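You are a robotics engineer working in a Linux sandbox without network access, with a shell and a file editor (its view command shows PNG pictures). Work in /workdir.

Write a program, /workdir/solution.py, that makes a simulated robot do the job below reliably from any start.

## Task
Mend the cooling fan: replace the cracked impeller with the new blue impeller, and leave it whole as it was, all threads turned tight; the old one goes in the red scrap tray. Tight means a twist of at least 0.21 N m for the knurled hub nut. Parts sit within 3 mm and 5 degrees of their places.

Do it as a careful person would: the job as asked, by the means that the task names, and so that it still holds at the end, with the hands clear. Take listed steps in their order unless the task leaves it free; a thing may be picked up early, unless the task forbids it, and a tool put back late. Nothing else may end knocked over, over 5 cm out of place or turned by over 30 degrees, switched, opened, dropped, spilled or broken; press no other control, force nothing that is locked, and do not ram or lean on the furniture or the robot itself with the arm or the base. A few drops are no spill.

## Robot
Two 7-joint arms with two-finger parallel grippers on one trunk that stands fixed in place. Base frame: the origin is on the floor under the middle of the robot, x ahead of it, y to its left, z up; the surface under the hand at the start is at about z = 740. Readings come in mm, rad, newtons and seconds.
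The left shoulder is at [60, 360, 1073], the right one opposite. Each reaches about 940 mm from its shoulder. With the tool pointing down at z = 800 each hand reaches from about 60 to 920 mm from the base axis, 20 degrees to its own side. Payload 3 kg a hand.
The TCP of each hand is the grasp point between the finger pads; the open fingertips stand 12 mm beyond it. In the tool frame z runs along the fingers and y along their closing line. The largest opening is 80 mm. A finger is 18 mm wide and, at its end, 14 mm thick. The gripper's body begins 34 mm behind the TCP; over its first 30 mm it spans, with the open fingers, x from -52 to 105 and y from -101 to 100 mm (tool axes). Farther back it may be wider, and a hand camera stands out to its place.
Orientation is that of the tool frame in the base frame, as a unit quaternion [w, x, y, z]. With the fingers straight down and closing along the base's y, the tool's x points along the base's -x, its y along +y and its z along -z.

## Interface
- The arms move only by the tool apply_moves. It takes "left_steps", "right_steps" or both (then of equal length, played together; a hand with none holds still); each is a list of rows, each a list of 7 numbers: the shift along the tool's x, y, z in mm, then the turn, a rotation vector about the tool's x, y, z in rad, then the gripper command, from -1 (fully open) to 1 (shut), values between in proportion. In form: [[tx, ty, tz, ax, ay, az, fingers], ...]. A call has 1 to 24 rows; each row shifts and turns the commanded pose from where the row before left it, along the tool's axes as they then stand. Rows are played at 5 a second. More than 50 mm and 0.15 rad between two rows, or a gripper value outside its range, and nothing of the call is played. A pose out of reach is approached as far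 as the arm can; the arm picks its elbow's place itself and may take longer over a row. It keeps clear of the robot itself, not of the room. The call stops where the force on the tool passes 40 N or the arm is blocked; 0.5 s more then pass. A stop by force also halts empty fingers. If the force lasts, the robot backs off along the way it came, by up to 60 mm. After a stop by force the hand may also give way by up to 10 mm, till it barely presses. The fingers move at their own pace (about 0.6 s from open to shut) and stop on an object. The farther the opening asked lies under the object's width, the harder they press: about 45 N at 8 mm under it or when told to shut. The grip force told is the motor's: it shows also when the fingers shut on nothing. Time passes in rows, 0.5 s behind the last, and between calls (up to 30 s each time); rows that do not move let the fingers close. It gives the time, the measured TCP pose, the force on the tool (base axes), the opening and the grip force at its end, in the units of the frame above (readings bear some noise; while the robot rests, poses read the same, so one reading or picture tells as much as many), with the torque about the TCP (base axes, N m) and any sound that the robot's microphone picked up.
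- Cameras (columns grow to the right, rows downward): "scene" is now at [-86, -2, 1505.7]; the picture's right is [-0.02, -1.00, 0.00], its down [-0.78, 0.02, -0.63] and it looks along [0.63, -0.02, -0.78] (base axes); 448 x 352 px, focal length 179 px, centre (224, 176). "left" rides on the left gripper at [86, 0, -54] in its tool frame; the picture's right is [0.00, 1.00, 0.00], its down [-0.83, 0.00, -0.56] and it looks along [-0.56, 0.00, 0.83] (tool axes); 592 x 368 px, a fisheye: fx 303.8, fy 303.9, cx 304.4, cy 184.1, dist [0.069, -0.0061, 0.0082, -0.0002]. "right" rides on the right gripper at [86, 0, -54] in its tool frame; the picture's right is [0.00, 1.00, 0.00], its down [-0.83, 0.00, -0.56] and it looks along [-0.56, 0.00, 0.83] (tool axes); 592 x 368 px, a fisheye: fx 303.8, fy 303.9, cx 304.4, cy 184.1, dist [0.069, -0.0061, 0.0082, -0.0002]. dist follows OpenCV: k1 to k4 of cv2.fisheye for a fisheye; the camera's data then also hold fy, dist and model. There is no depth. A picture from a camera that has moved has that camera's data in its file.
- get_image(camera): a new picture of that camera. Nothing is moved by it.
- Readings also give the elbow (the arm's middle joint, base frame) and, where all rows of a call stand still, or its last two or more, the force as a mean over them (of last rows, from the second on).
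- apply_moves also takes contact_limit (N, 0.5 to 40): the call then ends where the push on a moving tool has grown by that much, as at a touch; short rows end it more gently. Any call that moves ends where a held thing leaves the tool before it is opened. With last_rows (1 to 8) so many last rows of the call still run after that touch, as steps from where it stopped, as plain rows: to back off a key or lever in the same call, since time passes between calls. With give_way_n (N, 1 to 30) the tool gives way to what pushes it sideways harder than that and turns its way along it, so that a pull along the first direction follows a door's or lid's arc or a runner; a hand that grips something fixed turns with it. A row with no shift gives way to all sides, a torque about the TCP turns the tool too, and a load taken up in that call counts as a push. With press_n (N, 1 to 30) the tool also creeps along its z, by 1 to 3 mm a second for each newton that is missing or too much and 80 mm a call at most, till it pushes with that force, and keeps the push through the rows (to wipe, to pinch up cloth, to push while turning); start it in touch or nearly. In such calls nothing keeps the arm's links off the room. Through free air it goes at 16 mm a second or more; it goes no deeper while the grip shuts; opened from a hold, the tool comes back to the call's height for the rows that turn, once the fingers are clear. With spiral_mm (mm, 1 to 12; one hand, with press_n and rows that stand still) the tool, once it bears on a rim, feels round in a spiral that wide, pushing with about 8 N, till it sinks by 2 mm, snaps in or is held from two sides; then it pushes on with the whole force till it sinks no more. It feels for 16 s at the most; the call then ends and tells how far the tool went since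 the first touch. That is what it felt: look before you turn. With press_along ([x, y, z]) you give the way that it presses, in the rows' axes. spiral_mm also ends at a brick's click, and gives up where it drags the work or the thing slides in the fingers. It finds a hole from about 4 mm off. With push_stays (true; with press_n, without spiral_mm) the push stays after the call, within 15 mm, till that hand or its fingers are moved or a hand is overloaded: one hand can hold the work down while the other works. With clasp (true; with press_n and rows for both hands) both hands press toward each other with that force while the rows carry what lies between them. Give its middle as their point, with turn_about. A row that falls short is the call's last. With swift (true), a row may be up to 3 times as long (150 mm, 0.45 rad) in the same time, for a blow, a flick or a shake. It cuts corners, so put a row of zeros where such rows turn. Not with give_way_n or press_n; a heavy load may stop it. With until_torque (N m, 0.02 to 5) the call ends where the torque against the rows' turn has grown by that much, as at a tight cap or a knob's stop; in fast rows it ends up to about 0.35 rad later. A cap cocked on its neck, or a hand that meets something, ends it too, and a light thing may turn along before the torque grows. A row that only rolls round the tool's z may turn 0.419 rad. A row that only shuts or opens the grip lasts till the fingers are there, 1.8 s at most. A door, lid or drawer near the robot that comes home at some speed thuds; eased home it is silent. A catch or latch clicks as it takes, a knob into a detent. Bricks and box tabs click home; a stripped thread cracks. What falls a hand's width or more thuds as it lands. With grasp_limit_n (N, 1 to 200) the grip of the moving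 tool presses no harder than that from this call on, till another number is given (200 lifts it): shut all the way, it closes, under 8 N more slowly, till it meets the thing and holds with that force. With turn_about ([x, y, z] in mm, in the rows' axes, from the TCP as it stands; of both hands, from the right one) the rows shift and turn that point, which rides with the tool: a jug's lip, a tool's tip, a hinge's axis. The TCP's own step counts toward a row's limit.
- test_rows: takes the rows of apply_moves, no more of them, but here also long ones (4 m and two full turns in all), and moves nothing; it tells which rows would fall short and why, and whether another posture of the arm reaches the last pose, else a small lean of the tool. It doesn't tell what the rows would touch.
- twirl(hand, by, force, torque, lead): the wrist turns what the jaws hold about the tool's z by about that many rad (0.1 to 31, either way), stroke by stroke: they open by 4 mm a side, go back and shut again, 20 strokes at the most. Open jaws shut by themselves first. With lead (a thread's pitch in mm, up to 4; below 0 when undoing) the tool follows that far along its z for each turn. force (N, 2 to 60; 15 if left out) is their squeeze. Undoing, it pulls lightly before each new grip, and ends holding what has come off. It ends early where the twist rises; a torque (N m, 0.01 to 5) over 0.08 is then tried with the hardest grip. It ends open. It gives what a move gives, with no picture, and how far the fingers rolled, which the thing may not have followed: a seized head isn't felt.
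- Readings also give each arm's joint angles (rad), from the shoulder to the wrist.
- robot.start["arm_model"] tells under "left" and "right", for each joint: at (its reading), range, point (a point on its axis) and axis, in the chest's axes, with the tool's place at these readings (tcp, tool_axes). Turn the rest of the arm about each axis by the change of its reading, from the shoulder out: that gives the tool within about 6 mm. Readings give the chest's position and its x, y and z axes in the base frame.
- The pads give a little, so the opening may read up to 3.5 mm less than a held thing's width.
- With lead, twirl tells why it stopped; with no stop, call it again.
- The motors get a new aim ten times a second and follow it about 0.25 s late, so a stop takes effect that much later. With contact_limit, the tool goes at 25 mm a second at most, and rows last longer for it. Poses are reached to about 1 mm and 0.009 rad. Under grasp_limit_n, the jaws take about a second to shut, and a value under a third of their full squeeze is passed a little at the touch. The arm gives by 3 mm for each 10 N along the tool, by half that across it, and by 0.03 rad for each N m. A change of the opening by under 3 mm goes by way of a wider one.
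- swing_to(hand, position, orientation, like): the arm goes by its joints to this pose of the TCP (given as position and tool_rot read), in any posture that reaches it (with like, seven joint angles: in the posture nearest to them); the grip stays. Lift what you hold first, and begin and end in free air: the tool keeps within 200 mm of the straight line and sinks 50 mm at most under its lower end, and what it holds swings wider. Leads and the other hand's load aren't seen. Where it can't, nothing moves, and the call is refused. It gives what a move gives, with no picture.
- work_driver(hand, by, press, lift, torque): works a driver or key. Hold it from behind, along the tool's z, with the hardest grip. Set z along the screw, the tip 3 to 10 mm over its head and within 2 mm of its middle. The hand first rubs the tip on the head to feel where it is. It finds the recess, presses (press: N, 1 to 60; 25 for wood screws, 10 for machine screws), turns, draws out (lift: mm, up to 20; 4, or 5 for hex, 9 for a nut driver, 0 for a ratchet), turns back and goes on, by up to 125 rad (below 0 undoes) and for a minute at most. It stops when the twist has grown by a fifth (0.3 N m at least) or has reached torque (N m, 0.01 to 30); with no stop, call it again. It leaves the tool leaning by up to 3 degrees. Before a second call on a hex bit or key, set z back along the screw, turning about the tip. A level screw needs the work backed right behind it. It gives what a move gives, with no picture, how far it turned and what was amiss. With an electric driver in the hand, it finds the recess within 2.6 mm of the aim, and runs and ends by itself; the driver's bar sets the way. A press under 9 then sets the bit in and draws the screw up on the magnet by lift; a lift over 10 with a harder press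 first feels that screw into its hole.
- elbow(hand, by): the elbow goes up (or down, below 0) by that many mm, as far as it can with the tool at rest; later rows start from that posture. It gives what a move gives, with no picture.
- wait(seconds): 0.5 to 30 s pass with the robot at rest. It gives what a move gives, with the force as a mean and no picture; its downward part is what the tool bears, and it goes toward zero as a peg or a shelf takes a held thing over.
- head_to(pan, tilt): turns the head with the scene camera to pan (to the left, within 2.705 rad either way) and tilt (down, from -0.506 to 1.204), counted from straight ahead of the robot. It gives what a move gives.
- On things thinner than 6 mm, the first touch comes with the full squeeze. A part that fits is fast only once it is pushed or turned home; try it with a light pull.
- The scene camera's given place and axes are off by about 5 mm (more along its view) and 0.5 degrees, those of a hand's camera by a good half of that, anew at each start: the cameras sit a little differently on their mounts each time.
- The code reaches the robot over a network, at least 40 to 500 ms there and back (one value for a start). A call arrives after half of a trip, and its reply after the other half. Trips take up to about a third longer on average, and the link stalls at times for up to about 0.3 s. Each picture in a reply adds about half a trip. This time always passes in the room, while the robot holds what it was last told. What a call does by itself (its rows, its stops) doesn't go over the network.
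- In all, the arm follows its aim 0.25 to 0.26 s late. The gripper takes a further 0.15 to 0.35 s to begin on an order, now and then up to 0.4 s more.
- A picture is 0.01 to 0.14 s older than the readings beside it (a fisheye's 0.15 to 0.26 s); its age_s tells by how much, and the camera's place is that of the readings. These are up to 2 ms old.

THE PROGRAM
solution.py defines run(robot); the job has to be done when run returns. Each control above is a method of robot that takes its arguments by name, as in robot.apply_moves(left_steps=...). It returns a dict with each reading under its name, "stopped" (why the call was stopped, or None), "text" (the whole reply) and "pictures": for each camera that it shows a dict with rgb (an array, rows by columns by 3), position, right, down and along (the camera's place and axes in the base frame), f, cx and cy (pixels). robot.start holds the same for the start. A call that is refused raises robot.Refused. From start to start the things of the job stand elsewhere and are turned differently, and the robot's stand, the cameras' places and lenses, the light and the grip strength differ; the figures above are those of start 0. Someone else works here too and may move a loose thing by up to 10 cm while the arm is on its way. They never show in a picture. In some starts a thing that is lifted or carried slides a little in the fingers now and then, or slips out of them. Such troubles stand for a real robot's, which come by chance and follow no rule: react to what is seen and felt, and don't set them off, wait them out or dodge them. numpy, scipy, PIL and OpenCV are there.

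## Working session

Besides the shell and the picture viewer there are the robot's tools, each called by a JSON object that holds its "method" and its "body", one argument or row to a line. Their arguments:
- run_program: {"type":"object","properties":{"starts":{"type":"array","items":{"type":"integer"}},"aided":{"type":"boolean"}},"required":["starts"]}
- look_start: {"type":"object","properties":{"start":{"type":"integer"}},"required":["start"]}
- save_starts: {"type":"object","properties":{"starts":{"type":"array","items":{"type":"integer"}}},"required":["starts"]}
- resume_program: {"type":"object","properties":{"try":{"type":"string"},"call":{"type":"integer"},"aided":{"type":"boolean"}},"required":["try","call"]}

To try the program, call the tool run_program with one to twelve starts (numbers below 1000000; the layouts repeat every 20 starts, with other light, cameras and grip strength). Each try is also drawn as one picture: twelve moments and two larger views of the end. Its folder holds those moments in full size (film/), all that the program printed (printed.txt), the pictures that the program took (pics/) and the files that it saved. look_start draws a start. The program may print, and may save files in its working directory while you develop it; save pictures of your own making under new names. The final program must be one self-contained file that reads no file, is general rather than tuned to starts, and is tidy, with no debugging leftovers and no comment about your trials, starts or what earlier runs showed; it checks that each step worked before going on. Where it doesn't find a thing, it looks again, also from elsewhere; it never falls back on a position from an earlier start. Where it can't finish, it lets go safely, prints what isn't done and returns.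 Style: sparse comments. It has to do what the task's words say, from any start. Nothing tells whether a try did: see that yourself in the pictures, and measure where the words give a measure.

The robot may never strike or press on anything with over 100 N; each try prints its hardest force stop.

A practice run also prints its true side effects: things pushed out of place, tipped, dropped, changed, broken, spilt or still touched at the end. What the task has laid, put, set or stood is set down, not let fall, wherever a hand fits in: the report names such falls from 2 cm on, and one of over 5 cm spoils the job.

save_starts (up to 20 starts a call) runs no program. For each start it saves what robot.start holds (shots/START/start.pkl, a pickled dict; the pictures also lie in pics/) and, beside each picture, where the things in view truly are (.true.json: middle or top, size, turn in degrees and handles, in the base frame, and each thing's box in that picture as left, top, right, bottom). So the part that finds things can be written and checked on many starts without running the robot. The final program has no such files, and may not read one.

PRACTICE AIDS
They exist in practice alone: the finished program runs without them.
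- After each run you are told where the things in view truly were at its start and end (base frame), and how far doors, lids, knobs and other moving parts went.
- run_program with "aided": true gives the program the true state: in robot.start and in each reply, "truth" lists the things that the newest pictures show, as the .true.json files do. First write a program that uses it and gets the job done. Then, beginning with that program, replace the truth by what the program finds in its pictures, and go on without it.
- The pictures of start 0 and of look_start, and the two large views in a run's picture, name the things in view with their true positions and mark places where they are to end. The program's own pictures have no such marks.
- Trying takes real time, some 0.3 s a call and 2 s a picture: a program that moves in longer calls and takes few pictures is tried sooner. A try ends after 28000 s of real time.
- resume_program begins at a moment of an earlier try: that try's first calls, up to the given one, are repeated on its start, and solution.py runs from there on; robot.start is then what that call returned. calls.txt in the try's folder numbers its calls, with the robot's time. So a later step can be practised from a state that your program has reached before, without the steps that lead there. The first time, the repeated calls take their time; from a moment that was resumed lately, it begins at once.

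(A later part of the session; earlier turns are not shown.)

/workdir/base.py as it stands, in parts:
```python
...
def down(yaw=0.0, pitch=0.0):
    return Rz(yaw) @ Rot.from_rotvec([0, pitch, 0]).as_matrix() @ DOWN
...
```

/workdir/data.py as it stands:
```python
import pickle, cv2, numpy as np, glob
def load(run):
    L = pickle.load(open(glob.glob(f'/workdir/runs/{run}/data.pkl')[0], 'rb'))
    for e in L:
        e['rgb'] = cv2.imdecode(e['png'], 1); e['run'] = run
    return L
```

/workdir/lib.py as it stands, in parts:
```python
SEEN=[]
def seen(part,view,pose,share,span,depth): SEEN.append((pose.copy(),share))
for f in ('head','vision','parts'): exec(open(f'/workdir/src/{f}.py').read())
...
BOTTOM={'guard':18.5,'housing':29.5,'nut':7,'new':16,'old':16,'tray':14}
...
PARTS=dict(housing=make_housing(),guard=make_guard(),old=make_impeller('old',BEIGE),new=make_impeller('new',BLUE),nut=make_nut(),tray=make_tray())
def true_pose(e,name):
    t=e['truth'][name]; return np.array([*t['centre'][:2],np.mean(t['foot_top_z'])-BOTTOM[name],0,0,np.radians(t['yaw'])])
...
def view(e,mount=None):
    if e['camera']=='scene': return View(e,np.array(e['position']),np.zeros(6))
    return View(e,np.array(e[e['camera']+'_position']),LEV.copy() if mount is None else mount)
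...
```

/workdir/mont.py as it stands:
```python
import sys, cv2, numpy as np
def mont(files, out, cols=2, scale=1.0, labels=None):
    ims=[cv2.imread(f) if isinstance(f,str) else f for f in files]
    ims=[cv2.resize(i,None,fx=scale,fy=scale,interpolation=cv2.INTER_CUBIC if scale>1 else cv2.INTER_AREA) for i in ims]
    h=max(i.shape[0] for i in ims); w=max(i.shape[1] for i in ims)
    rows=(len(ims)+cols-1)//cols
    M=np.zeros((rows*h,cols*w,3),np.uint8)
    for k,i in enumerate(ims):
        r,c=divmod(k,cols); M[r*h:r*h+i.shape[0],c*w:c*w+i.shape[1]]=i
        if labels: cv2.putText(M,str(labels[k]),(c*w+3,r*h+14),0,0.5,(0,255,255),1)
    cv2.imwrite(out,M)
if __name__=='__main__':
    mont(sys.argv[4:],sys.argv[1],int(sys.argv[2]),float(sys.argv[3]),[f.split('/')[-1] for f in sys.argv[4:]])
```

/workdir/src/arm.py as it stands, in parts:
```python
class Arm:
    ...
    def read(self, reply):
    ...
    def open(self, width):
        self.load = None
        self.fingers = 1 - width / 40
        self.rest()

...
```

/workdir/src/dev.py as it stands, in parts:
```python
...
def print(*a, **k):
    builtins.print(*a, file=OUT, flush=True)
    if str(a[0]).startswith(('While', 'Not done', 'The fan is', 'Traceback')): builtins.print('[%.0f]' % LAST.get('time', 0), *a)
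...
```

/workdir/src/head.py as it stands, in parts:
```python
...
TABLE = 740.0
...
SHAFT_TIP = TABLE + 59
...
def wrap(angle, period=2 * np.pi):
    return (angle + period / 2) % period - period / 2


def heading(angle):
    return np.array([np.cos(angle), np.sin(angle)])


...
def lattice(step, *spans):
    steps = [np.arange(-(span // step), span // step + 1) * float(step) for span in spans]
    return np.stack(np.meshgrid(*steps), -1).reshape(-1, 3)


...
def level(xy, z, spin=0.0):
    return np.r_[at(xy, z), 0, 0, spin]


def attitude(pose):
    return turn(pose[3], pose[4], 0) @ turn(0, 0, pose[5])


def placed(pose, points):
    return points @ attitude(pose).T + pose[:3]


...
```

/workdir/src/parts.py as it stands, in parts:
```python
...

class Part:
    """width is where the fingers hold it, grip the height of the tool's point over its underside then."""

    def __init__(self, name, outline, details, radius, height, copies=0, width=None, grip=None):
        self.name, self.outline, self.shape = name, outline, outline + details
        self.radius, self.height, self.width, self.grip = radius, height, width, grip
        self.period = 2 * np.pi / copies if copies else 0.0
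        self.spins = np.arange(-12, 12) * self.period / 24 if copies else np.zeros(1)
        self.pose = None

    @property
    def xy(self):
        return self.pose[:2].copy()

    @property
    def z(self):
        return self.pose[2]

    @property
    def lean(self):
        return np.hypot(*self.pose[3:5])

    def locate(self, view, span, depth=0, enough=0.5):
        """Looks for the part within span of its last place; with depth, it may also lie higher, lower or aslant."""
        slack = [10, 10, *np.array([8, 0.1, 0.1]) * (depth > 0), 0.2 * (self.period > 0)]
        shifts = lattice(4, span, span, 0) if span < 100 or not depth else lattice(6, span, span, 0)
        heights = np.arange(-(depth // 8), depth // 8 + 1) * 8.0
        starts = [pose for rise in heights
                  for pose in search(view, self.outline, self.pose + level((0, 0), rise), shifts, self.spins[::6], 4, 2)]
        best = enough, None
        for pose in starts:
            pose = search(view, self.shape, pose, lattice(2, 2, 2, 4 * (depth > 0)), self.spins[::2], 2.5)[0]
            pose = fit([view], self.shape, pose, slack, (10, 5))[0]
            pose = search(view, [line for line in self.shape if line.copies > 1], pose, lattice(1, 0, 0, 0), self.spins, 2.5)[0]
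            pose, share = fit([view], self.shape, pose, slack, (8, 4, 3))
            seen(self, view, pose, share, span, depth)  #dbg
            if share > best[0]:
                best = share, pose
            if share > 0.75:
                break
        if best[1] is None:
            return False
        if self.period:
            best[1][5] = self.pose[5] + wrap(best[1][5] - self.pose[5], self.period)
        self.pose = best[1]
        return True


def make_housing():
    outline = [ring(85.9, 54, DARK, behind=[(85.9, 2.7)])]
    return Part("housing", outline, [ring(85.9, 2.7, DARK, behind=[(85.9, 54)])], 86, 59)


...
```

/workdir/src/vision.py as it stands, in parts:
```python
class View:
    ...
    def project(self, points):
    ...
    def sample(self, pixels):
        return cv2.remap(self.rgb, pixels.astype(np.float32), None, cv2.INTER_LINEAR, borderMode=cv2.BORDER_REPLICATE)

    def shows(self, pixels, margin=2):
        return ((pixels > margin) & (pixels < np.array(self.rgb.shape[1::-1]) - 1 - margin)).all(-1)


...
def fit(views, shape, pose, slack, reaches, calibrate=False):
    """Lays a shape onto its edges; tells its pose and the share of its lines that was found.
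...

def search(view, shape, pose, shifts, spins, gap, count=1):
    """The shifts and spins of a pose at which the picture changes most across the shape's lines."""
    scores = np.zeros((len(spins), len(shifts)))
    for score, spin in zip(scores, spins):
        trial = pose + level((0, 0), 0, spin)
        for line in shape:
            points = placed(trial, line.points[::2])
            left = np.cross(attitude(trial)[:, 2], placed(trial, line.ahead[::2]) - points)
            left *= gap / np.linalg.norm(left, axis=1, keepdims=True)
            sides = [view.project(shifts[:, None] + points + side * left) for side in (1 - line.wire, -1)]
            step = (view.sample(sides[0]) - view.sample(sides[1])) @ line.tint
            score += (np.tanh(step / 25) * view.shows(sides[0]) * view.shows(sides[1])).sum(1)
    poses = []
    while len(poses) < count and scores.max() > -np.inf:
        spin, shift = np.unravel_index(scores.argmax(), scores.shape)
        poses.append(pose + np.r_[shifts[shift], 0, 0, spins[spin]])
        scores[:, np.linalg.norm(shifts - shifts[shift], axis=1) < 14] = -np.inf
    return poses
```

```bash
cd /workdir && for r in 014 015 016 017 018 019 020 021 022 024; do echo "### $r"; ls runs/${r}_*/ | tr '\n' ' '; echo; cat runs/${r}_*/printed.txt | tail -32 | cut -c1-200; done 2>/dev/null | head -210
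```

```text
### 014
calls.txt film film.png pics printed.txt solution.py 
[3, 0, 0] l t 320.8 p [479.1  -5.9 840. ] e [-0.3 -0.9  1.1] yaw 0.0 q7 0.785 w 50.7 gf 44.6 F [ 0.   0.7 -0.6] T [-0.03 -0.03  0.03]
   ## ["stopped in row 5 (left hand): the force on the tool changed by as much as was asked; the commanded pose now lies on the row's line, as far along as the tool got"]
down l t 322.6 p [479.1  -5.6 832.6] e [0. 0. 0.] yaw 0.3 q7 0.789 w 50.7 gf 44.8 F [ 0.1  0.1 -1.4] T [ 0.    0.02 -0.02]
   ## ["stopped in row 5 (left hand): the force on the tool changed by as much as was asked; the commanded pose now lies on the row's line, as far along as the tool got"]
      housing [476, -6, 770] -89 t0; blue [479, -6, 815] -84 t1; nut [400, -170, 747] 75 t0; guard [417, 209, 758] -13 t0; cracked [593, -272, 760] -89 t0
[0, 2, 0] l t 325.9 p [476.2  -3.8 839.9] e [-0.6 -1.   0. ] yaw 0.0 q7 0.782 w 50.7 gf 44.8 F [ 0.7  0.6 -0.4] T [-0.02  0.01  0.01]
   ## ["stopped in row 6 (left hand): the force on the tool changed by as much as was asked; the commanded pose now lies on the row's line, as far along as the tool got"]
down l t 327.8 p [476.5  -3.2 832.8] e [0. 0. 0.] yaw -0.0 q7 0.782 w 50.7 gf 44.5 F [ 0.1  1.3 -0.3] T [-0.02 -0.01 -0.02]
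   ## ["stopped in row 6 (left hand): the force on the tool changed by as much as was asked; the commanded pose now lies on the row's line, as far along as the tool got"]
      housing [476, -6, 770] -89 t0; blue [477, -3, 815] -84 t0; nut [400, -170, 747] 75 t0; guard [417, 209, 758] -13 t0; cracked [593, -272, 760] -89 t0
[-1.2, 0, 0] l t 333.9 p [474.9  -6.7 840.2] e [-0.4 -0.4 -0.4] yaw 0.0 q7 0.787 w 50.7 gf 44.8 F [ 0.2 -0.1 -0.7] T [0.05 0.   0.01]
   ## ["stopped in row 6 (left hand): the force on the tool changed by as much as was asked; the commanded pose now lies on the row's line, as far along as the tool got"]
down l t 335.9 p [475.5  -6.3 830.9] e [0. 0. 0.] yaw -0.1 q7 0.789 w 50.7 gf 45.2 F [ 0.3  0.5 -0.4] T [ 0.   -0.02 -0.01]
   ## ["stopped in row 6 (left hand): the force on the tool changed by as much as was asked; the commanded pose now lies on the row's line, as far along as the tool got"]
      housing [476, -6, 770] -89 t0; blue [476, -6, 813] -84 t0; nut [400, -170, 747] 75 t0; guard [417, 209, 758] -13 t0; cracked [593, -272, 760] -89 t0
[0, 0, 0] l t 341.0 p [475.7  -5.7 839.5] e [-0.5  0.8  0.3] yaw 0.0 q7 0.777 w 50.7 gf 45.2 F [-0.2 -0.6 -0.8] T [ 0.01 -0.04 -0.03]
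down l t 343.7 p [475.2  -6.6 819.8] e [-1.  -0.1  0.6] yaw 0.0 q7 0.787 w 50.7 gf 44.7 F [ 0.7  0.9 -1.8] T [ 0.05 -0.03 -0.03]
      housing [476, -7, 770] -89 t0; blue [476, -7, 803] -84 t1; nut [400, -170, 747] 75 t0; guard [417, 209, 758] -13 t0; cracked [593, -272, 760] -89 t0
   ## ["stopped in row 12 (left hand): the force on the tool changed by as much as was asked; the commanded pose now lies on the row's line, as far along as the tool got"]
down l t 347.3 p [475.3  -6.7 789.5] e [0. 0. 0.] yaw -0.1 q7 0.796 w 50.7 gf 44.8 F [ 0.6  0.4 -0.2] T [0.01 0.   0.  ]
   ## ["stopped in row 12 (left hand): the force on the tool changed by as much as was asked; the commanded pose now lies on the row's line, as far along as the tool got"]
      housing [476, -7, 770] -89 t0; blue [476, -7, 772] -84 t1; nut [400, -170, 747] 75 t0; guard [417, 209, 758] -13 t0; cracked [593, -272, 760] -89 t0
      housing [476, -7, 770] -89 t0; blue [476, -7, 772] -84 t0; nut [400, -170, 747] 75 t0; guard [417, 209, 758] -13 t0; cracked [593, -272, 760] -89 t0
   ## ["stopped in row 12 (right hand): the force on the tool changed by as much as was asked; the commanded pose now lies on the row's line, as far along as the tool got"]
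table r t 363.4 p [ 400.3 -170.2  752.5] e [0. 0. 0.] yaw -0.2 q7 0.831 w 40.2 gf 0.1 F [0.1 0.2 0.4] T [0.   0.01 0.  ]
 r t 365.6 p [ 399.3 -169.4  754. ] e [-1.   0.8 -0.5] yaw -0.2 q7 0.833 w 26.6 gf 44.7 F [-0.8  0.7  0.4] T [-0.03 -0.01  0.03]
 r t 373.7 p [476.2  -8.  821. ] e [-1.5  0.4 -1.3] yaw -0.2 q7 0.925 w 26.6 gf 44.6 F [0.2 0.9 0.3] T [-0.05  0.02  0.01]
      housing [476, -7, 770] -89 t0; blue [476, -7, 772] -84 t0; nut [477, -8, 814] 74 t1; guard [417, 209, 758] -13 t0; cracked [593, -272, 760] -89 t0
   ## ["stopped in row 6 (right hand): the force on the tool changed by as much as was asked; the commanded pose now lies on the row's line, as far along as the tool got"]
down r t 376.3 p [476.   -8.5 812.9] e [0. 0. 0.] yaw -0.2 q7 0.932 w 26.6 gf 44.6 F [-0.1  0.2  0.5] T [0.04 0.02 0.01]
   ## ["stopped in row 6 (right hand): the force on the tool changed by as much as was asked; the commanded pose now lies on the row's line, as far along as the tool got"]
      housing [476, -7, 770] -89 t0; blue [476, -7, 772] -84 t0; nut [477, -9, 806] 74 t1; guard [417, 209, 758] -13 t0; cracked [593, -272, 760] -89 t0
### 015
calls.txt film film.png pics printed.txt solution.py 
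 r t 376.9 p [475.9  -8.6 812.9] e [0. 0. 0.] yaw -0.2 q7 0.932 w 26.2 gf 45.2 F [ 1.   0.3 -0.3] T [ 0.02  0.   -0.01]
spiral r t 394.4 p [477.3  -8.1 809.6] e [0. 0. 0.] yaw 0.8 q7 0.922 w 26.2 gf 44.7 F [-1.7  2.5  3.4] T [-0.01  0.01 -0.03]
   ## ['the right tool went since the first touch: [1.5, -0.2, -2.8]']
      housing [478, -8, 770] -88 t0; blue [478, -8, 772] -83 t0; nut [478, -8, 802] 76 t0; guard [417, 209, 758] -13 t0; cracked [593, -272, 760] -89 t0
 r t 424.9 p [474.2 -13.  808.6] e [0. 0. 0.] yaw 15.5 q7 0.382 w 42.0 gf 0.1 F [ 0.1  0.7 -0.1] T [ 0.01  0.   -0.05]
   ## ['fingers rolled: 6.004', 'strokes: 4']
      housing [474, -13, 770] -92 t0; blue [474, -13, 772] -87 t0; nut [474, -13, 801] 91 t0; guard [417, 209, 758] -13 t0; cracked [593, -272, 760] -89 t0
 r t 492.5 p [472.5 -16.8 805.7] e [0. 0. 0.] yaw -96.7 q7 2.072 w 41.9 gf 0.0 F [0.6 0.1 0.5] T [ 0.03 -0.03 -0.02]
   ## ['fingers rolled: 17.628', 'strokes: 7']
      housing [473, -16, 770] -96 t0; blue [472, -16, 772] -91 t0; nut [473, -16, 798] 159 t0; guard [417, 209, 758] -13 t0; cracked [593, -272, 760] -89 t0
 r t 559.5 p [471.2 -20.9 803.8] e [0. 0. 0.] yaw -97.9 q7 2.077 w 42.1 gf 0.1 F [-0.1  0.6 -0.1] T [-0.02  0.01  0.01]
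   ## ['fingers rolled: 15.708', 'strokes: 6']
      housing [472, -18, 770] -110 t0; blue [471, -18, 772] -105 t0; nut [472, -18, 795] 40 t0; guard [417, 209, 758] -13 t0; cracked [593, -272, 760] -89 t0
 r t 598.9 p [471.1 -20.5 806.8] e [0. 0. 0.] yaw 82.3 q7 -0.635 w 0.2 gf 34.7 F [ 0.8 -1.6  0.6] T [-0.01  0.   -0.01]
   ## ['fingers rolled: 3.142', 'strokes: 2', 'stopped: the grip shut on nothing']
      housing [514, -3, 770] -116 t0; blue [514, -3, 772] -111 t0; nut [514, -3, 795] 31 t0; guard [417, 209, 758] -13 t0; cracked [593, -272, 760] -89 t0
### 016
calls.txt film film.png pics printed.txt solution.py 
 r t 394.4 p [477.4  -8.2 809.5] e [0. 0. 0.] yaw 0.8 q7 0.922 w 26.2 gf 45.2 F [-1.5  3.6  3.1] T [ 0.    0.02 -0.01]
 r t 403.2 p [478.   -9.7 808.7] e [ 0.6 -1.5 -0.8] yaw 215.0 q7 -2.405 w 36.6 gf 0.0 F [ 0.2  0.  -1.4] T [ 0.02  0.02 -0.03]
shut r t 404.8 p [477.8 -10.  808.9] e [ 0.4 -1.8 -0.6] yaw 215.0 q7 -2.403 w 27.1 gf 21.9 F [-1.1  0.7  0.1] T [ 0.01  0.03 -0.01]
turn r t 408.7 p [479.1 -10.3 807.7] e [0. 0. 0.] yaw -56.3 q7 1.735 w 26.8 gf 26.3 F [-1.2 -3.1  5.9] T [-0.06  0.02 -0.01]
      housing [479, -9, 770] -88 t0; blue [478, -9, 772] -83 t0; nut [479, -9, 802] 169 t0; guard [417, 209, 758] -13 t0; cracked [593, -272, 760] -89 t0
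back r t 413.9 p [478.4  -9.4 805.3] e [0. 0. 0.] yaw 214.6 q7 -2.433 w 35.7 gf 0.2 F [ 0.9  0.8 -1.6] T [0.02 0.03 0.  ]
shut r t 415.8 p [478.3  -9.6 805.2] e [-0.1 -0.2 -0.1] yaw 214.6 q7 -2.428 w 26.7 gf 21.9 F [ 0.5 -0.4 -0.1] T [-0.02  0.    0.02]
turn r t 419.9 p [479.   -9.8 803.8] e [0. 0. 0.] yaw -56.1 q7 1.695 w 26.5 gf 21.9 F [-1.6 -1.1  7. ] T [-0.01  0.04  0.03]
      housing [479, -9, 770] -88 t0; blue [478, -9, 772] -83 t0; nut [479, -9, 801] -101 t0; guard [417, 209, 758] -13 t0; cracked [593, -272, 760] -89 t0
back r t 425.1 p [478.7  -9.7 802.1] e [0. 0. 0.] yaw 214.3 q7 -2.436 w 35.6 gf 0.1 F [-0.9  0.  -0.4] T [ 0.03 -0.03  0.  ]
shut r t 426.8 p [478.7  -9.8 801.9] e [ 0.  -0.1 -0.2] yaw 214.3 q7 -2.433 w 27.0 gf 22.1 F [0.7 0.6 0.5] T [-0.01  0.01 -0.04]
turn r t 430.8 p [479.2  -9.8 800.7] e [0. 0. 0.] yaw -55.8 q7 1.67 w 27.0 gf 21.6 F [-0.2 -2.7  6.2] T [-0.02 -0.1  -0.04]
      housing [479, -9, 770] -88 t0; blue [479, -10, 772] -82 t0; nut [479, -9, 800] -11 t0; guard [417, 209, 758] -13 t0; cracked [593, -272, 760] -89 t0
back r t 436.0 p [478.7  -9.2 800.2] e [0. 0. 0.] yaw 214.8 q7 -2.464 w 35.7 gf 0.0 F [0.  1.2 5.5] T [-0.07 -0.03  0.  ]
   ## ['stops so far: 1, the hardest at 40 N', 'stopped in row 1 (right hand): the force on the tool passed its limit at 40 N (the readings are from after the stop); the commanded pose is now the meas
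shut r t 437.1 p [478.7  -9.8 800.4] e [0. 0. 0.] yaw 214.8 q7 -2.466 w 31.0 gf 0.6 F [1.1 0.7 1.1] T [ 0.01 -0.03  0.  ]
   ## ['stops so far: 1, the hardest at 40 N', 'stopped in row 7 (right hand): the torque grew by the amount asked; the commanded pose is now the measured one']
turn r t 439.8 p [479.   -9.3 800.4] e [0. 0. 0.] yaw 77.2 q7 -0.351 w 27.3 gf 23.3 F [-1.1  0.1  1. ] T [ 0.01 -0.02  0.01]
   ## ['stops so far: 1, the hardest at 40 N', 'stopped in row 7 (right hand): the torque grew by the amount asked; the commanded pose is now the measured one']
      housing [479, -8, 770] -88 t0; blue [479, -8, 772] 75 t0; nut [479, -8, 799] -100 t0; guard [417, 209, 758] -13 t0; cracked [593, -272, 760] -89 t0
### 017
calls.txt film film.png pics printed.txt solution.py 
 r t 394.4 p [477.4  -8.2 809.5] e [0. 0. 0.] yaw 0.8 q7 0.922 w 26.2 gf 45.2 F [-1.5  3.6  3.1] T [ 0.    0.02 -0.01]
 r t 402.8 p [478.2  -9.9 802.8] e [ 0.8 -1.7 -2.2] yaw 215.0 q7 -2.402 w 40.6 gf 0.0 F [ 0.9  0.4 -0.6] T [ 0.01  0.02 -0.03]
turn r t 409.0 p [479.5 -10.  801.6] e [0. 0. 0.] yaw -56.6 q7 1.723 w 26.8 gf 21.3 F [ 0.  -2.2  4.8] T [-0.03  0.1   0.  ]
      housing [479, -9, 770] -88 t0; blue [479, -10, 772] -83 t0; nut [479, -9, 802] 167 t0; guard [417, 209, 758] -13 t0; cracked [593, -272, 760] -89 t0
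   ## ['stops so far: 1, the hardest at 40 N', 'stopped in row 3 (right hand): the force on the tool passed its limit at 40 N (the readings are from after the stop); the commanded pose is now the meas
back r t 421.1 p [478.5 -10.2 803.9] e [-1.  -0.2 -1.1] yaw 215.0 q7 -2.44 w 40.1 gf 0.0 F [-0.1  0.6 -1.1] T [-0.02  0.03  0.02]
turn r t 426.9 p [479.4 -10.1 802.7] e [0. 0. 0.] yaw -55.4 q7 1.688 w 26.5 gf 26.6 F [-0.8 -0.6  3.5] T [-0.04  0.03  0.  ]
      housing [479, -9, 770] -88 t0; blue [479, -10, 772] -81 t0; nut [479, -9, 801] -101 t0; guard [417, 209, 758] -13 t0; cracked [593, -272, 760] -89 t0
back r t 433.0 p [479.8 -10.3 805. ] e [ 0.4 -0.2  0. ] yaw 215.0 q7 -2.442 w 40.4 gf 0.1 F [ 0.4 -0.5  0.6] T [ 0.03  0.04 -0.01]
turn r t 438.8 p [479.7  -9.9 803.6] e [0. 0. 0.] yaw -55.5 q7 1.669 w 26.9 gf 22.5 F [1.6 2.1 7. ] T [-0.03  0.05 -0.03]
      housing [480, -10, 770] -88 t0; blue [480, -10, 772] -60 t0; nut [480, -10, 800] -11 t0; guard [417, 209, 758] -13 t0; cracked [593, -272, 760] -89 t0
back r t 444.9 p [479.1  -9.1 804.2] e [-0.6  0.8 -0.8] yaw 215.0 q7 -2.477 w 40.0 gf 0.1 F [-0.3 -0.4 -0.3] T [ 0.02  0.   -0.02]
turn r t 450.9 p [479.6  -9.3 802.8] e [0. 0. 0.] yaw -55.5 q7 1.641 w 26.8 gf 21.9 F [0.6 2.  3.7] T [ 0.02  0.02 -0.03]
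      housing [480, -9, 770] -88 t0; blue [479, -9, 772] -60 t0; nut [480, -9, 799] 80 t0; guard [417, 209, 758] -13 t0; cracked [593, -272, 760] -89 t0
back r t 457.3 p [479.4  -9.  804.1] e [-0.2  0.3 -0.9] yaw 215.0 q7 -2.484 w 39.6 gf 0.0 F [-0.8 -0.2 -0.7] T [ 0.   -0.01  0.02]
turn r t 463.3 p [479.6  -9.2 803.1] e [0. 0. 0.] yaw -55.5 q7 1.625 w 26.9 gf 23.8 F [ 1.  -0.4  5.1] T [-0.07  0.1  -0.04]
      housing [480, -9, 770] -88 t0; blue [480, -9, 772] 15 t0; nut [480, -9, 798] 169 t0; guard [417, 209, 758] -13 t0; cracked [593, -272, 760] -89 t0
back r t 469.5 p [480.   -9.6 804.5] e [ 0.4 -0.4 -0.5] yaw 215.0 q7 -2.505 w 39.7 gf 0.1 F [ 0.8 -1.2 -0.1] T [-0.01 -0.02 -0.01]
turn r t 475.5 p [479.9  -9.7 804.3] e [0. 0. 0.] yaw -55.4 q7 1.602 w 26.4 gf 23.2 F [-0.4  1.   6. ] T [-0.07  0.04  0.04]
      housing [480, -10, 770] -88 t0; blue [480, -9, 772] 17 t0; nut [480, -10, 797] -100 t0; guard [417, 209, 758] -13 t0; cracked [593, -272, 760] -89 t0
back r t 481.6 p [479.9  -9.7 804. ] e [ 0.  0. -1.] yaw 215.0 q7 -2.499 w 39.7 gf 0.1 F [ 0.3  0.2 -0.2] T [ 0.01  0.02 -0.03]
turn r t 487.4 p [480.6 -10.  803.2] e [0. 0. 0.] yaw -55.9 q7 1.607 w 26.6 gf 23.0 F [ 0.2 -2.   5.3] T [ 0.01 -0.08  0.  ]
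      housing [480, -10, 770] -88 t0; blue [480, -9, 772] 17 t0; nut [480, -10, 796] -11 t0; guard [417, 209, 758] -13 t0; cracked [593, -272, 760] -89 t0
back r t 493.7 p [480.8  -9.5 805. ] e [0.2 0.5 0. ] yaw 215.0 q7 -2.515 w 39.8 gf 0.1 F [-0.6  0.2  0. ] T [-0.01 -0.02 -0.01]
turn r t 499.5 p [480.8 -10.1 803.6] e [0. 0. 0.] yaw -55.5 q7 1.593 w 26.6 gf 22.8 F [0.7 1.9 5.9] T [ 0.02 -0.06 -0.03]
      housing [481, -10, 770] -89 t0; blue [481, -10, 772] 20 t0; nut [481, -10, 795] 79 t0; guard [417, 209, 758] -13 t0; cracked [593, -272, 760] -89 t0
back r t 505.4 p [480.9 -10.5 804.9] e [ 0.1 -0.4 -0.1] yaw 215.0 q7 -2.513 w 39.4 gf 0.1 F [0.4 0.4 0.6] T [-0.02 -0.01  0.  ]
   ## ['stops so far: 1, the hardest at 40 N', 'stopped in row 3 (right hand): the torque grew by the amount asked; the commanded pose is now the measured one']
turn r t 508.3 p [480.9 -10.2 804.6] e [0. 0. 0.] yaw 201.8 q7 -2.313 w 26.7 gf 22.3 F [-3.8 -4.3  9.9] T [-0.09  0.04  0.07]
      housing [481, -10, 770] -88 t0; blue [481, -10, 772] 21 t0; nut [481, -10, 795] 67 t0; guard [417, 209, 758] -13 t0; cracked [593, -272, 760] -89 t0
### 018
calls.txt film film.png pics printed.txt solution.py 
   ## ['stops so far: 1, the hardest at 40 N']
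turn r t 530.3 p [482.8 -10.  802.1] e [0. 0. 0.] yaw 173.7 q7 -1.873 w 27.0 gf 45.1 F [-1.  -5.1 18.5] T [ 0.26 -0.03  0.28]
   ## ['stops so far: 1, the hardest at 40 N']
      housing [481, -10, 770] -88 t0; nut [481, -10, 795] 48 t0
turn r t 532.6 p [482.9  -9.9 801.9] e [0. 0. 0.] yaw 170.9 q7 -1.831 w 27.0 gf 45.1 F [-1.9 -7.  21.6] T [-0.04  0.1   0.23]
   ## ['stops so far: 1, the hardest at 40 N']
turn r t 534.5 p [483.2 -10.  801.9] e [0. 0. 0.] yaw 168.0 q7 -1.789 w 27.0 gf 44.9 F [-1.9 -6.7 24.1] T [-0.25  0.07  0.2 ]
   ## ['stops so far: 1, the hardest at 40 N']
turn r t 536.4 p [483.3 -10.2 801.9] e [0. 0. 0.] yaw 164.7 q7 -1.737 w 27.0 gf 45.4 F [ 2.  -5.7 22.5] T [-0.39  0.15  0.11]
   ## ['stops so far: 1, the hardest at 40 N']
      housing [481, -10, 770] -88 t0; nut [481, -10, 795] 47 t0
turn r t 538.7 p [483.1 -10.3 802. ] e [0. 0. 0.] yaw 162.1 q7 -1.693 w 26.9 gf 44.9 F [ 0.5 -1.9 15.7] T [-0.31  0.1   0.19]
   ## ['stops so far: 1, the hardest at 40 N']
turn r t 540.6 p [483.4 -10.6 802. ] e [0. 0. 0.] yaw 159.0 q7 -1.649 w 26.5 gf 45.0 F [ 0.7 -3.7 20.4] T [-0.39  0.14  0.04]
   ## ['stops so far: 1, the hardest at 40 N']
turn r t 542.5 p [483.3 -10.6 801.9] e [0. 0. 0.] yaw 156.0 q7 -1.606 w 26.4 gf 44.8 F [-3.2 -6.9 23.6] T [-0.17  0.08  0.01]
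   ## ['stops so far: 1, the hardest at 40 N']
      housing [481, -10, 770] -88 t0; nut [481, -10, 795] 47 t0
turn r t 544.8 p [483.2 -10.7 802. ] e [0. 0. 0.] yaw 153.2 q7 -1.562 w 26.3 gf 44.4 F [-1.9 -5.8 20.4] T [ 0.25 -0.03  0.13]
   ## ['stops so far: 1, the hardest at 40 N']
turn r t 546.7 p [483.1 -10.8 802. ] e [0. 0. 0.] yaw 150.7 q7 -1.525 w 26.5 gf 43.7 F [-0.1 -1.9 17.7] T [-0.13  0.    0.26]
   ## ['stops so far: 1, the hardest at 40 N']
turn r t 548.6 p [483.1 -10.7 802. ] e [0. 0. 0.] yaw 148.0 q7 -1.482 w 26.5 gf 44.0 F [ 0.6 -4.  20.1] T [-0.24  0.24  0.22]
   ## ['stops so far: 1, the hardest at 40 N']
      housing [481, -9, 770] -88 t0; nut [481, -9, 795] 46 t0
turn r t 550.9 p [483.2 -10.4 801.9] e [0. 0. 0.] yaw 145.3 q7 -1.442 w 26.5 gf 43.9 F [-2.1 -4.8 20.4] T [ 0.18 -0.15  0.43]
   ## ['stops so far: 1, the hardest at 40 N']
turn r t 552.8 p [482.9  -9.6 801.9] e [0. 0. 0.] yaw 142.3 q7 -1.395 w 26.6 gf 44.8 F [ 2.2 -0.8 18.1] T [-0.13  0.04  0.29]
   ## ['stops so far: 1, the hardest at 40 N']
turn r t 554.7 p [482.8  -9.6 801.9] e [0. 0. 0.] yaw 139.7 q7 -1.353 w 26.6 gf 44.7 F [ 1.9 -1.1 18.7] T [-0.26  0.28  0.44]
   ## ['stops so far: 1, the hardest at 40 N']
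      housing [481, -8, 770] -90 t0; nut [481, -8, 795] 42 t0
### 019
calls.txt film film.png pics printed.txt solution.py 
   ## ['stops so far: 1, the hardest at 40 N', "stopped in row 7 (left hand): the force on the tool changed by as much as was asked; the commanded pose now lies on the row's line, as far along as the 
down l t 595.4 p [481.1  -4.9 837.5] e [0. 0. 0.] yaw -0.2 q7 0.791 w 34.6 gf 42.3 F [ 0.4 -0.4  1.2] T [-0.12 -0.05 -0.03]
      housing [481, -8, 770] -90 t0; guard [482, -5, 813] -10 t0
   ## ['stops so far: 1, the hardest at 40 N']
[-2, 0, 0] l t 601.4 p [479.5  -7.4 845.1] e [-0.1  0.7 -1. ] yaw 0.0 q7 0.81 w 34.6 gf 42.3 F [ 0.6  0.8 -0.8] T [-0.02 -0.01  0.02]
   ## ['heard: snap', 'stops so far: 1, the hardest at 40 N', "stopped in row 9 (left hand): the force on the tool changed by as much as was asked; the commanded pose now lies on the row's line, as fa
down l t 603.9 p [480.1  -8.1 832.2] e [0. 0. 0.] yaw 0.3 q7 0.808 w 34.6 gf 42.8 F [ 0.6  0.3 -2.7] T [-0.05 -0.02  0.  ]
      housing [481, -8, 770] -90 t0; guard [481, -8, 808] -9 t0
   ## ['stops so far: 1, the hardest at 40 N']
[0, 0, 0] l t 610.3 p [481.3  -8.6 845.1] e [ 0.1 -0.4  1.5] yaw 0.0 q7 0.808 w 34.6 gf 43.0 F [ 0.1  0.7 -6.7] T [-0.02  0.    0.  ]
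   ## ['stops so far: 1, the hardest at 40 N', "stopped in row 8 (left hand): the force on the tool changed by as much as was asked; the commanded pose now lies on the row's line, as far along as the 
down l t 612.7 p [481.7  -7.9 832.4] e [0. 0. 0.] yaw 0.2 q7 0.812 w 34.6 gf 42.6 F [-0.3  0.6 -5.8] T [0.   0.08 0.02]
      housing [483, -8, 770] -90 t0; guard [483, -8, 808] -9 t0
push l t 613.9 p [481.   -7.7 832.6] e [-0.7  0.2  1.4] yaw 0.2 q7 0.813 w 34.6 gf 43.0 F [ 0.2  1.1 -1.8] T [0.01 0.04 0.1 ]
   ## ['stops so far: 1, the hardest at 40 N']
push l t 614.9 p [480.8  -7.7 832.6] e [-0.9  0.2  2.6] yaw 0.2 q7 0.813 w 34.6 gf 42.9 F [-1.   0.4  1.1] T [0.04 0.02 0.06]
   ## ['stops so far: 1, the hardest at 40 N']
push l t 615.8 p [480.8  -7.7 832.6] e [-0.9  0.2  3.8] yaw 0.2 q7 0.813 w 34.6 gf 43.2 F [-1.8  1.7  2.4] T [-0.1   0.04  0.02]
   ## ['stops so far: 1, the hardest at 40 N']
push l t 616.7 p [480.8  -7.7 832.6] e [-0.9  0.2  5. ] yaw 0.2 q7 0.813 w 34.6 gf 43.1 F [-0.5  0.9  4.6] T [-0.03  0.09 -0.07]
   ## ['stops so far: 1, the hardest at 40 N']
push l t 617.6 p [480.8  -7.7 832.6] e [-0.9  0.2  6.2] yaw 0.2 q7 0.813 w 34.6 gf 42.9 F [-2.9  2.7  9.8] T [-0.04  0.08  0.03]
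   ## ['stops so far: 1, the hardest at 40 N']
push l t 618.6 p [480.8  -7.7 832.6] e [-0.9  0.2  7.4] yaw 0.2 q7 0.813 w 34.6 gf 42.4 F [-2.9  3.8 11.5] T [0.08 0.07 0.08]
   ## ['stops so far: 1, the hardest at 40 N']
push l t 619.5 p [481.3  -8.  832.6] e [-0.4 -0.1  8.6] yaw 0.2 q7 0.813 w 34.6 gf 42.2 F [-5.7  3.8 14. ] T [ 0.05 -0.03  0.03]
   ## ['stops so far: 1, the hardest at 40 N']
push l t 620.4 p [481.3  -8.  832.5] e [-0.4 -0.1  9.7] yaw 0.2 q7 0.813 w 34.6 gf 42.9 F [-5.5  5.3 15.6] T [0.   0.07 0.05]
   ## ['stops so far: 1, the hardest at 40 N']
push l t 621.3 p [481.3  -8.  832.5] e [-0.4 -0.1 10.9] yaw 0.2 q7 0.813 w 34.6 gf 42.7 F [-5.7  6.1 18.6] T [0.02 0.12 0.  ]
   ## ['stops so far: 1, the hardest at 40 N']
      housing [482, -8, 770] -90 t0; guard [482, -8, 808] -9 t0
### 020
calls.txt data.pkl film film.png pics printed.txt solution.py 
Traceback (most recent call last):
  File "solution.py", line 303, in run
    try: Job(robot).work()
         ~~~~~~~~~~~~~~~^^
  File "solution.py", line 193, in work
    s.pic(None, 'scene0'); L.retire(); R.retire(); s.pic(None, 'scene1')
    ~~~~~^^^^^^^^^^^^^^^^
  File "solution.py", line 164, in pic
    d = s.robot.get_image(camera=cam); record(label, d, cam)
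                                       ~~~~~~^^^^^^^^^^^^^^^
  File "solution.py", line 147, in record
    e.update(label=label, camera=camera, png=cv2.imencode('.png', p['rgb'])[1], truth=T, time=reply['time'])
                                                                                              ~~~~~^^^^^^^^
KeyError: 'time'
### 021
calls.txt data.pkl film film.png pics printed.txt solution.py 
[0] scene0: housing [615, -60, 770] -78 t0; new [659, 188, 756] 98 t0; nut [615, -60, 795] -78 t0; guard [615, -60, 808] -78 t0; old [615, -60, 772] -78 t0; tray [609, -312, 754] -103 t0
[5] scene1: housing [615, -60, 770] -78 t0; new [659, 188, 756] 98 t0; nut [615, -60, 795] -78 t0; guard [615, -60, 808] -78 t0; old [615, -60, 772] -78 t0; tray [609, -312, 754] -103 t0
   ## left 38.6 [ 615.4 -105.2  873.6] left hand out of reach, approached as far as the arm can: row 9 (row 9: the arm is stretched; short by 3.0 mm and 0.052 rad)
   ## left 39.7 [ 615.  -105.4  873.5] left hand out of reach, approached as far as the arm can: row 1 (row 1: the arm is stretched; short by 5.0 mm and 0.105 rad)
   ## left 40.8 [ 613.7 -105.9  874.4] left hand out of reach, approached as far as the arm can: row 1 (row 1: the arm is stretched; short by 5.0 mm and 0.087 rad)
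   ## left 41.9 [ 613.3 -105.4  874.7] left hand out of reach, approached as far as the arm can: row 1 (row 1: the arm is stretched; short by 5.0 mm and 0.087 rad)
   ## left 43.0 [ 611.8 -105.9  874.8] left hand out of reach, approached as far as the arm can: row 1 (row 1: the arm is stretched; short by 7.0 mm and 0.105 rad)
TROUBLE the left hand can't get to [ 615. -130.  880.]
[43] trouble: housing [615, -60, 770] -78 t0; new [659, 188, 756] 98 t0; nut [615, -60, 795] -78 t0; guard [615, -60, 808] -78 t0; old [615, -60, 772] -78 t0; tray [609, -312, 754] -103 t0
### 022
calls.txt data.pkl film film.png pics printed.txt solution.py 
[120] nut_held: INHAND nut [-0.5  0.4 11.6] yaw -16 tilt 0 w 26.4
gf 45.1
break [(np.float64(1.1), -0.07), (np.float64(3.0), -0.04), (np.float64(4.4), -0.05), (np.float64(5.3), -0.01), (np.float64(7.2), 0.0), (np.float64(8.3), -0.04), (np.float64(9.7), -0.01), (np.float64(1
```

```bash
cd /workdir && grep -v "##" runs/024_start3/printed.txt | cut -c1-150 | head -44; grep -E "break|tight" runs/022_start3/printed.txt | sed 's/np.float64//g' | cut -c1-700
```

```text
start rel 0.0 housing [613.0, -59.0, 770.0] -77.0 imp 97.0
0.12 True turned 6.45 [613.4 -58.7 805.3] [-0.3  0.5  1. ] 26.4
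[-0.04, -0.04, -0.02, -0.05]
after rel -4.0 housing [613.0, -59.0, 770.0] -77.0 imp 97.0
0.2 True turned 10.9 [613.6 -58.6 805. ] [ 1.1 -0.5  0.4] 26.2
[-0.05, 0.04, -0.01, 0.07]
after rel -16.0 housing [613.0, -59.0, 770.0] -77.0 imp 97.0
0.25 True turned 3.07 [614.  -58.4 805.2] [-0.2 -0.8  1.1] 26.6
[0.02, 0.0, 0.02, 0.03]
after rel -18.0 housing [614.0, -58.0, 770.0] -78.0 imp 97.0
0.3 True turned 1.43 [614.7 -57.4 805.5] [ 1.2  0.5 -0.3] 26.8
[-0.03, 0.02, -0.04, 0.05]
after rel -19.0 housing [615.0, -58.0, 770.0] -78.0 imp 96.0
0.35 True turned 9.94 [614.7 -57.6 804.2] [-1.  -1.6  1.3] 26.5
[0.05, -0.01, 0.01, 0.04]
after rel -20.0 housing [615.0, -58.0, 770.0] -78.0 imp 96.0
0.4 False turned 27.3 [615.9 -57.6 804.3] [0.4 0.  8.9] 26.5
[0.27, 0.32, 0.15, 0.17]
after rel -26.0 housing [616.0, -57.0, 770.0] -97.0 imp 78.0
0.5 False turned 26.76 [616.1 -56.7 803.3] [0.1 0.7 6.9] 26.3
[0.29, 0.33, 0.08, 0.35]
after rel -27.0 housing [616.0, -58.0, 770.0] -107.0 imp 68.0
0.7 False turned 27.21 [616.4 -57.6 803.8] [ 0.9 -0.9  6.4] 26.8
[0.4, 0.13, 0.27, 0.21]
after rel -29.0 housing [616.0, -58.0, 770.0] -117.0 imp 57.0
undo True -3.75 -0.07
undo rel -28.0 housing [616.0, -58.0, 770.0] -116.0 imp 58.0
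undo True -24.38 0.04
undo rel -27.0 housing [617.0, -58.0, 770.0] -115.0 imp 59.0
break [((1.1), -0.07), ((3.0), -0.04), ((4.4), -0.05), ((5.3), -0.01), ((7.2), 0.0), ((8.3), -0.04), ((9.7), -0.01), ((11.1), 0.01), ((12.6), -0.01), ((14.1), 0.0), ((15.7), -0.06), ((17.2), -0.02), ((18.6), -0.02), ((20.0), -0.01)] [615.7 -59.6 806.6]
```

```bash
cd /workdir && cp -r src src_027 && python - <<'E'
import re
p='src/vision.py'; s=open(p).read()
s=s[:s.index('def search(')]+'''def search(view, shape, pose, shifts, spins, gap, count=1):
    """The shifts and spins of a pose at which the picture changes most across the shape's lines, each with its score."""
    scores = np.zeros((len(spins), len(shifts)))
    for score, spin in zip(scores, spins):
        trial = pose + level((0, 0), 0, spin)
        for line in shape:
            points = placed(trial, line.points[::2])
            left = np.cross(attitude(trial)[:, 2], placed(trial, line.ahead[::2]) - points)
            left *= gap / np.linalg.norm(left, axis=1, keepdims=True)
            sides = [view.project(shifts[:, None] + points + side * left) for side in (1 - line.wire, -1)]
            step = (view.sample(sides[0]) - view.sample(sides[1])) @ line.tint
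            score += (np.tanh(step / 25) * view.shows(sides[0]) * view.shows(sides[1])).sum(1)
    found = []
    while len(found) < count and scores.max() > -np.inf:
        spin, shift = np.unravel_index(scores.argmax(), scores.shape)
        found.append((pose + np.r_[shifts[shift], 0, 0, spins[spin]], scores.max()))
        scores[:, np.linalg.norm(shifts - shifts[shift], axis=1) < 14] = -np.inf
    return found


def best_match(*arguments):
    return search(*arguments)[0][0]
'''
open(p,'w').write(s)
p='src/parts.py'; s=open(p).read()
a=s.index('class Part:'); b=s.index('def make_housing')
s=s[:a]+'''class Part:
    """width is where the fingers hold it, grip the height of the tool's point over its underside then.

    It is fast while it is fixed to the fan, and stray from being gripped until it is set down."""

    def __init__(self, name, outline, details, radius, height, copies=0, width=None, grip=None):
        self.name, self.outline, self.shape = name, outline, outline + details
        self.radius, self.height, self.width, self.grip = radius, height, width, grip
        self.period = 2 * np.pi / copies if copies else 0.0
        self.spins = np.arange(-12, 12) * self.period / 24 if copies else np.zeros(1)
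        self.pose, self.fast, self.stray = None, False, False

    @property
    def xy(self):
        return self.pose[:2].copy()

    @property
    def z(self):
        return self.pose[2]

    @property
    def lean(self):
        return np.hypot(*self.pose[3:5])

    def locate(self, view, span, depth=0, enough=0.5):
        """Looks for the part within span of its last place; with depth, it may also lie a little higher, lower or aslant."""
        shifts = lattice(4, span, span, 0)
        starts = [pose for rise in np.arange(-(depth // 8), depth // 8 + 1) * 8.0
                  for pose, _ in search(view, self.outline, self.pose + level((0, 0), rise), shifts, self.spins[::6], 4, 2)]
        return self.settle(view, [self.pose] + starts, np.array([8, 0.1, 0.1]) * (depth > 0), enough)

    def hunt(self, view, span):
        """Looks for the part at any height and slant."""
        shifts, found = lattice(6 if self.period else 3, span, span, 0), []
        for slant, count in ((0, 1), (0.25, 6), (0.5, 12), (0.75, 12))[:4 if self.period else 1]:
            for lean in slant * heading(np.arange(count) * 2 * np.pi / count).T:
                for z in np.arange(TABLE + 0.8 * self.radius * np.sin(slant), SHAFT_TIP + 15, 18):
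                    found += search(view, self.outline, np.r_[self.xy, z, lean, 0], shifts, self.spins[::6], 4, 2)
        starts = [pose for pose, _ in sorted(found, key=lambda match: -match[1])[:12]]
        return self.settle(view, [self.pose] + starts, np.array([15, 0.25, 0.25]), 0.5)

    def settle(self, view, starts, give, enough):
        """Takes the best fit from these first guesses, if enough of the part is seen."""
        slack, best = [10, 10, *give, 0.2 * (self.period > 0)], None
        for pose in starts:
            pose = best_match(view, self.shape, pose, lattice(2, 2, 2, 4 * give.any()), self.spins[::2], 2.5)
            pose = fit([view], self.shape, pose, slack, (10, 5))[0]
            pose = best_match(view, [line for line in self.shape if line.copies > 1], pose, np.zeros((1, 3)), self.spins, 2.5)
            pose, share = fit([view], self.shape, pose, slack, (8, 4, 3))
            seen(self, view, pose, share, give[0])  #dbg
            if share > enough and pose[2] > TABLE - 10:
                best, enough = pose, share
                if share > 0.75:
                    break
        if best is None:
            return False
        if self.period:
            best[5] = self.pose[5] + wrap(best[5] - self.pose[5], self.period)
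        self.pose = best
        return True


'''+s[b:]
open(p,'w').write(s)
E
sed -i 's/def seen(part,view,pose,share,span,depth)/def seen(part,view,pose,share,give)/' lib.py
cat > v/q2.py <<'E'
import sys; sys.path.insert(0,'/workdir')
from lib import *
import lib
def test(run,i,name,fn,start=None):
    e=LL[run][i]; P=PARTS[name]; v=view(e,e.get('mount')); t=e['truth'].get(name)
    P.pose=start if start is not None else true_pose(e,name)
    SEEN.clear(); t0=time.process_time(); ok=fn(P,v)
    c=P.pose[:3]+attitude(P.pose)[:,2]*BOTTOM[name]
    print(run,i,e['label'],name,ok,'%.1fs'%(time.process_time()-t0),c,'true',t and (t['centre'],t['tilt']),'lean %.1f'%np.degrees(P.lean),np.array([s for _,s in SEEN]))
LL={r:load(r) for r in ('027_start5','027_start8','027_start13')}
for i in (36,37,38,39,41,43): test('027_start5',i,'old',lambda P,v:P.hunt(v,130),level((640,-170),822))
test('027_start8',34,'old',lambda P,v:P.locate(v,0,8,0.35))
test('027_start13',53,'nut',lambda P,v:P.locate(v,0,8,0.35))
E
python v/q2.py
```

```text
027_start5 36 run<run old True 5.3s [664.51 -81.94 780.97] true ([665.0, -79.0, 780.0], 31) lean 31.3 [0.12 0.67 0.24 0.17 0.25 0.23 0.19 0.17 0.21 0.2  0.17 0.19 0.18]
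027_start5 37 find<pick old True 4.7s [664.37 -78.11 780.73] true ([665.0, -79.0, 780.0], 31) lean 31.7 [0.24 0.22 0.24 0.2  0.22 0.23 0.77]
027_start5 38 find<pick old True 4.4s [664.3  -78.08 780.85] true ([665.0, -79.0, 780.0], 31) lean 31.2 [0.16 0.75]
027_start5 39 seek<find old True 4.1s [664.52 -77.95 780.82] true ([665.0, -79.0, 780.0], 31) lean 31.1 [0.18 0.8 ]
027_start5 41 seek<find old True 4.9s [664.19 -78.67 781.4 ] true ([665.0, -79.0, 780.0], 31) lean 31.6 [0.27 0.21 0.7  0.22 0.22 0.21 0.22 0.22 0.21 0.22 0.22 0.21 0.21]
027_start5 43 seek<find old True 4.0s [665.03 -77.66 780.56] true ([665.0, -79.0, 780.0], 31) lean 30.9 [0.22 0.83]
027_start8 34 check_hold<lift old False 0.3s [494.  33. 837.] true ([494.0, 33.0, 837.0], 0) lean 0.0 [0.33 0.33 0.33 0.33]
027_start13 53 check_hold<lift nut False 0.2s [ 435. -281.  829.] true ([435.0, -281.0, 829.0], 0) lean 0.0 [0.26 0.34 0.26 0.28]
```

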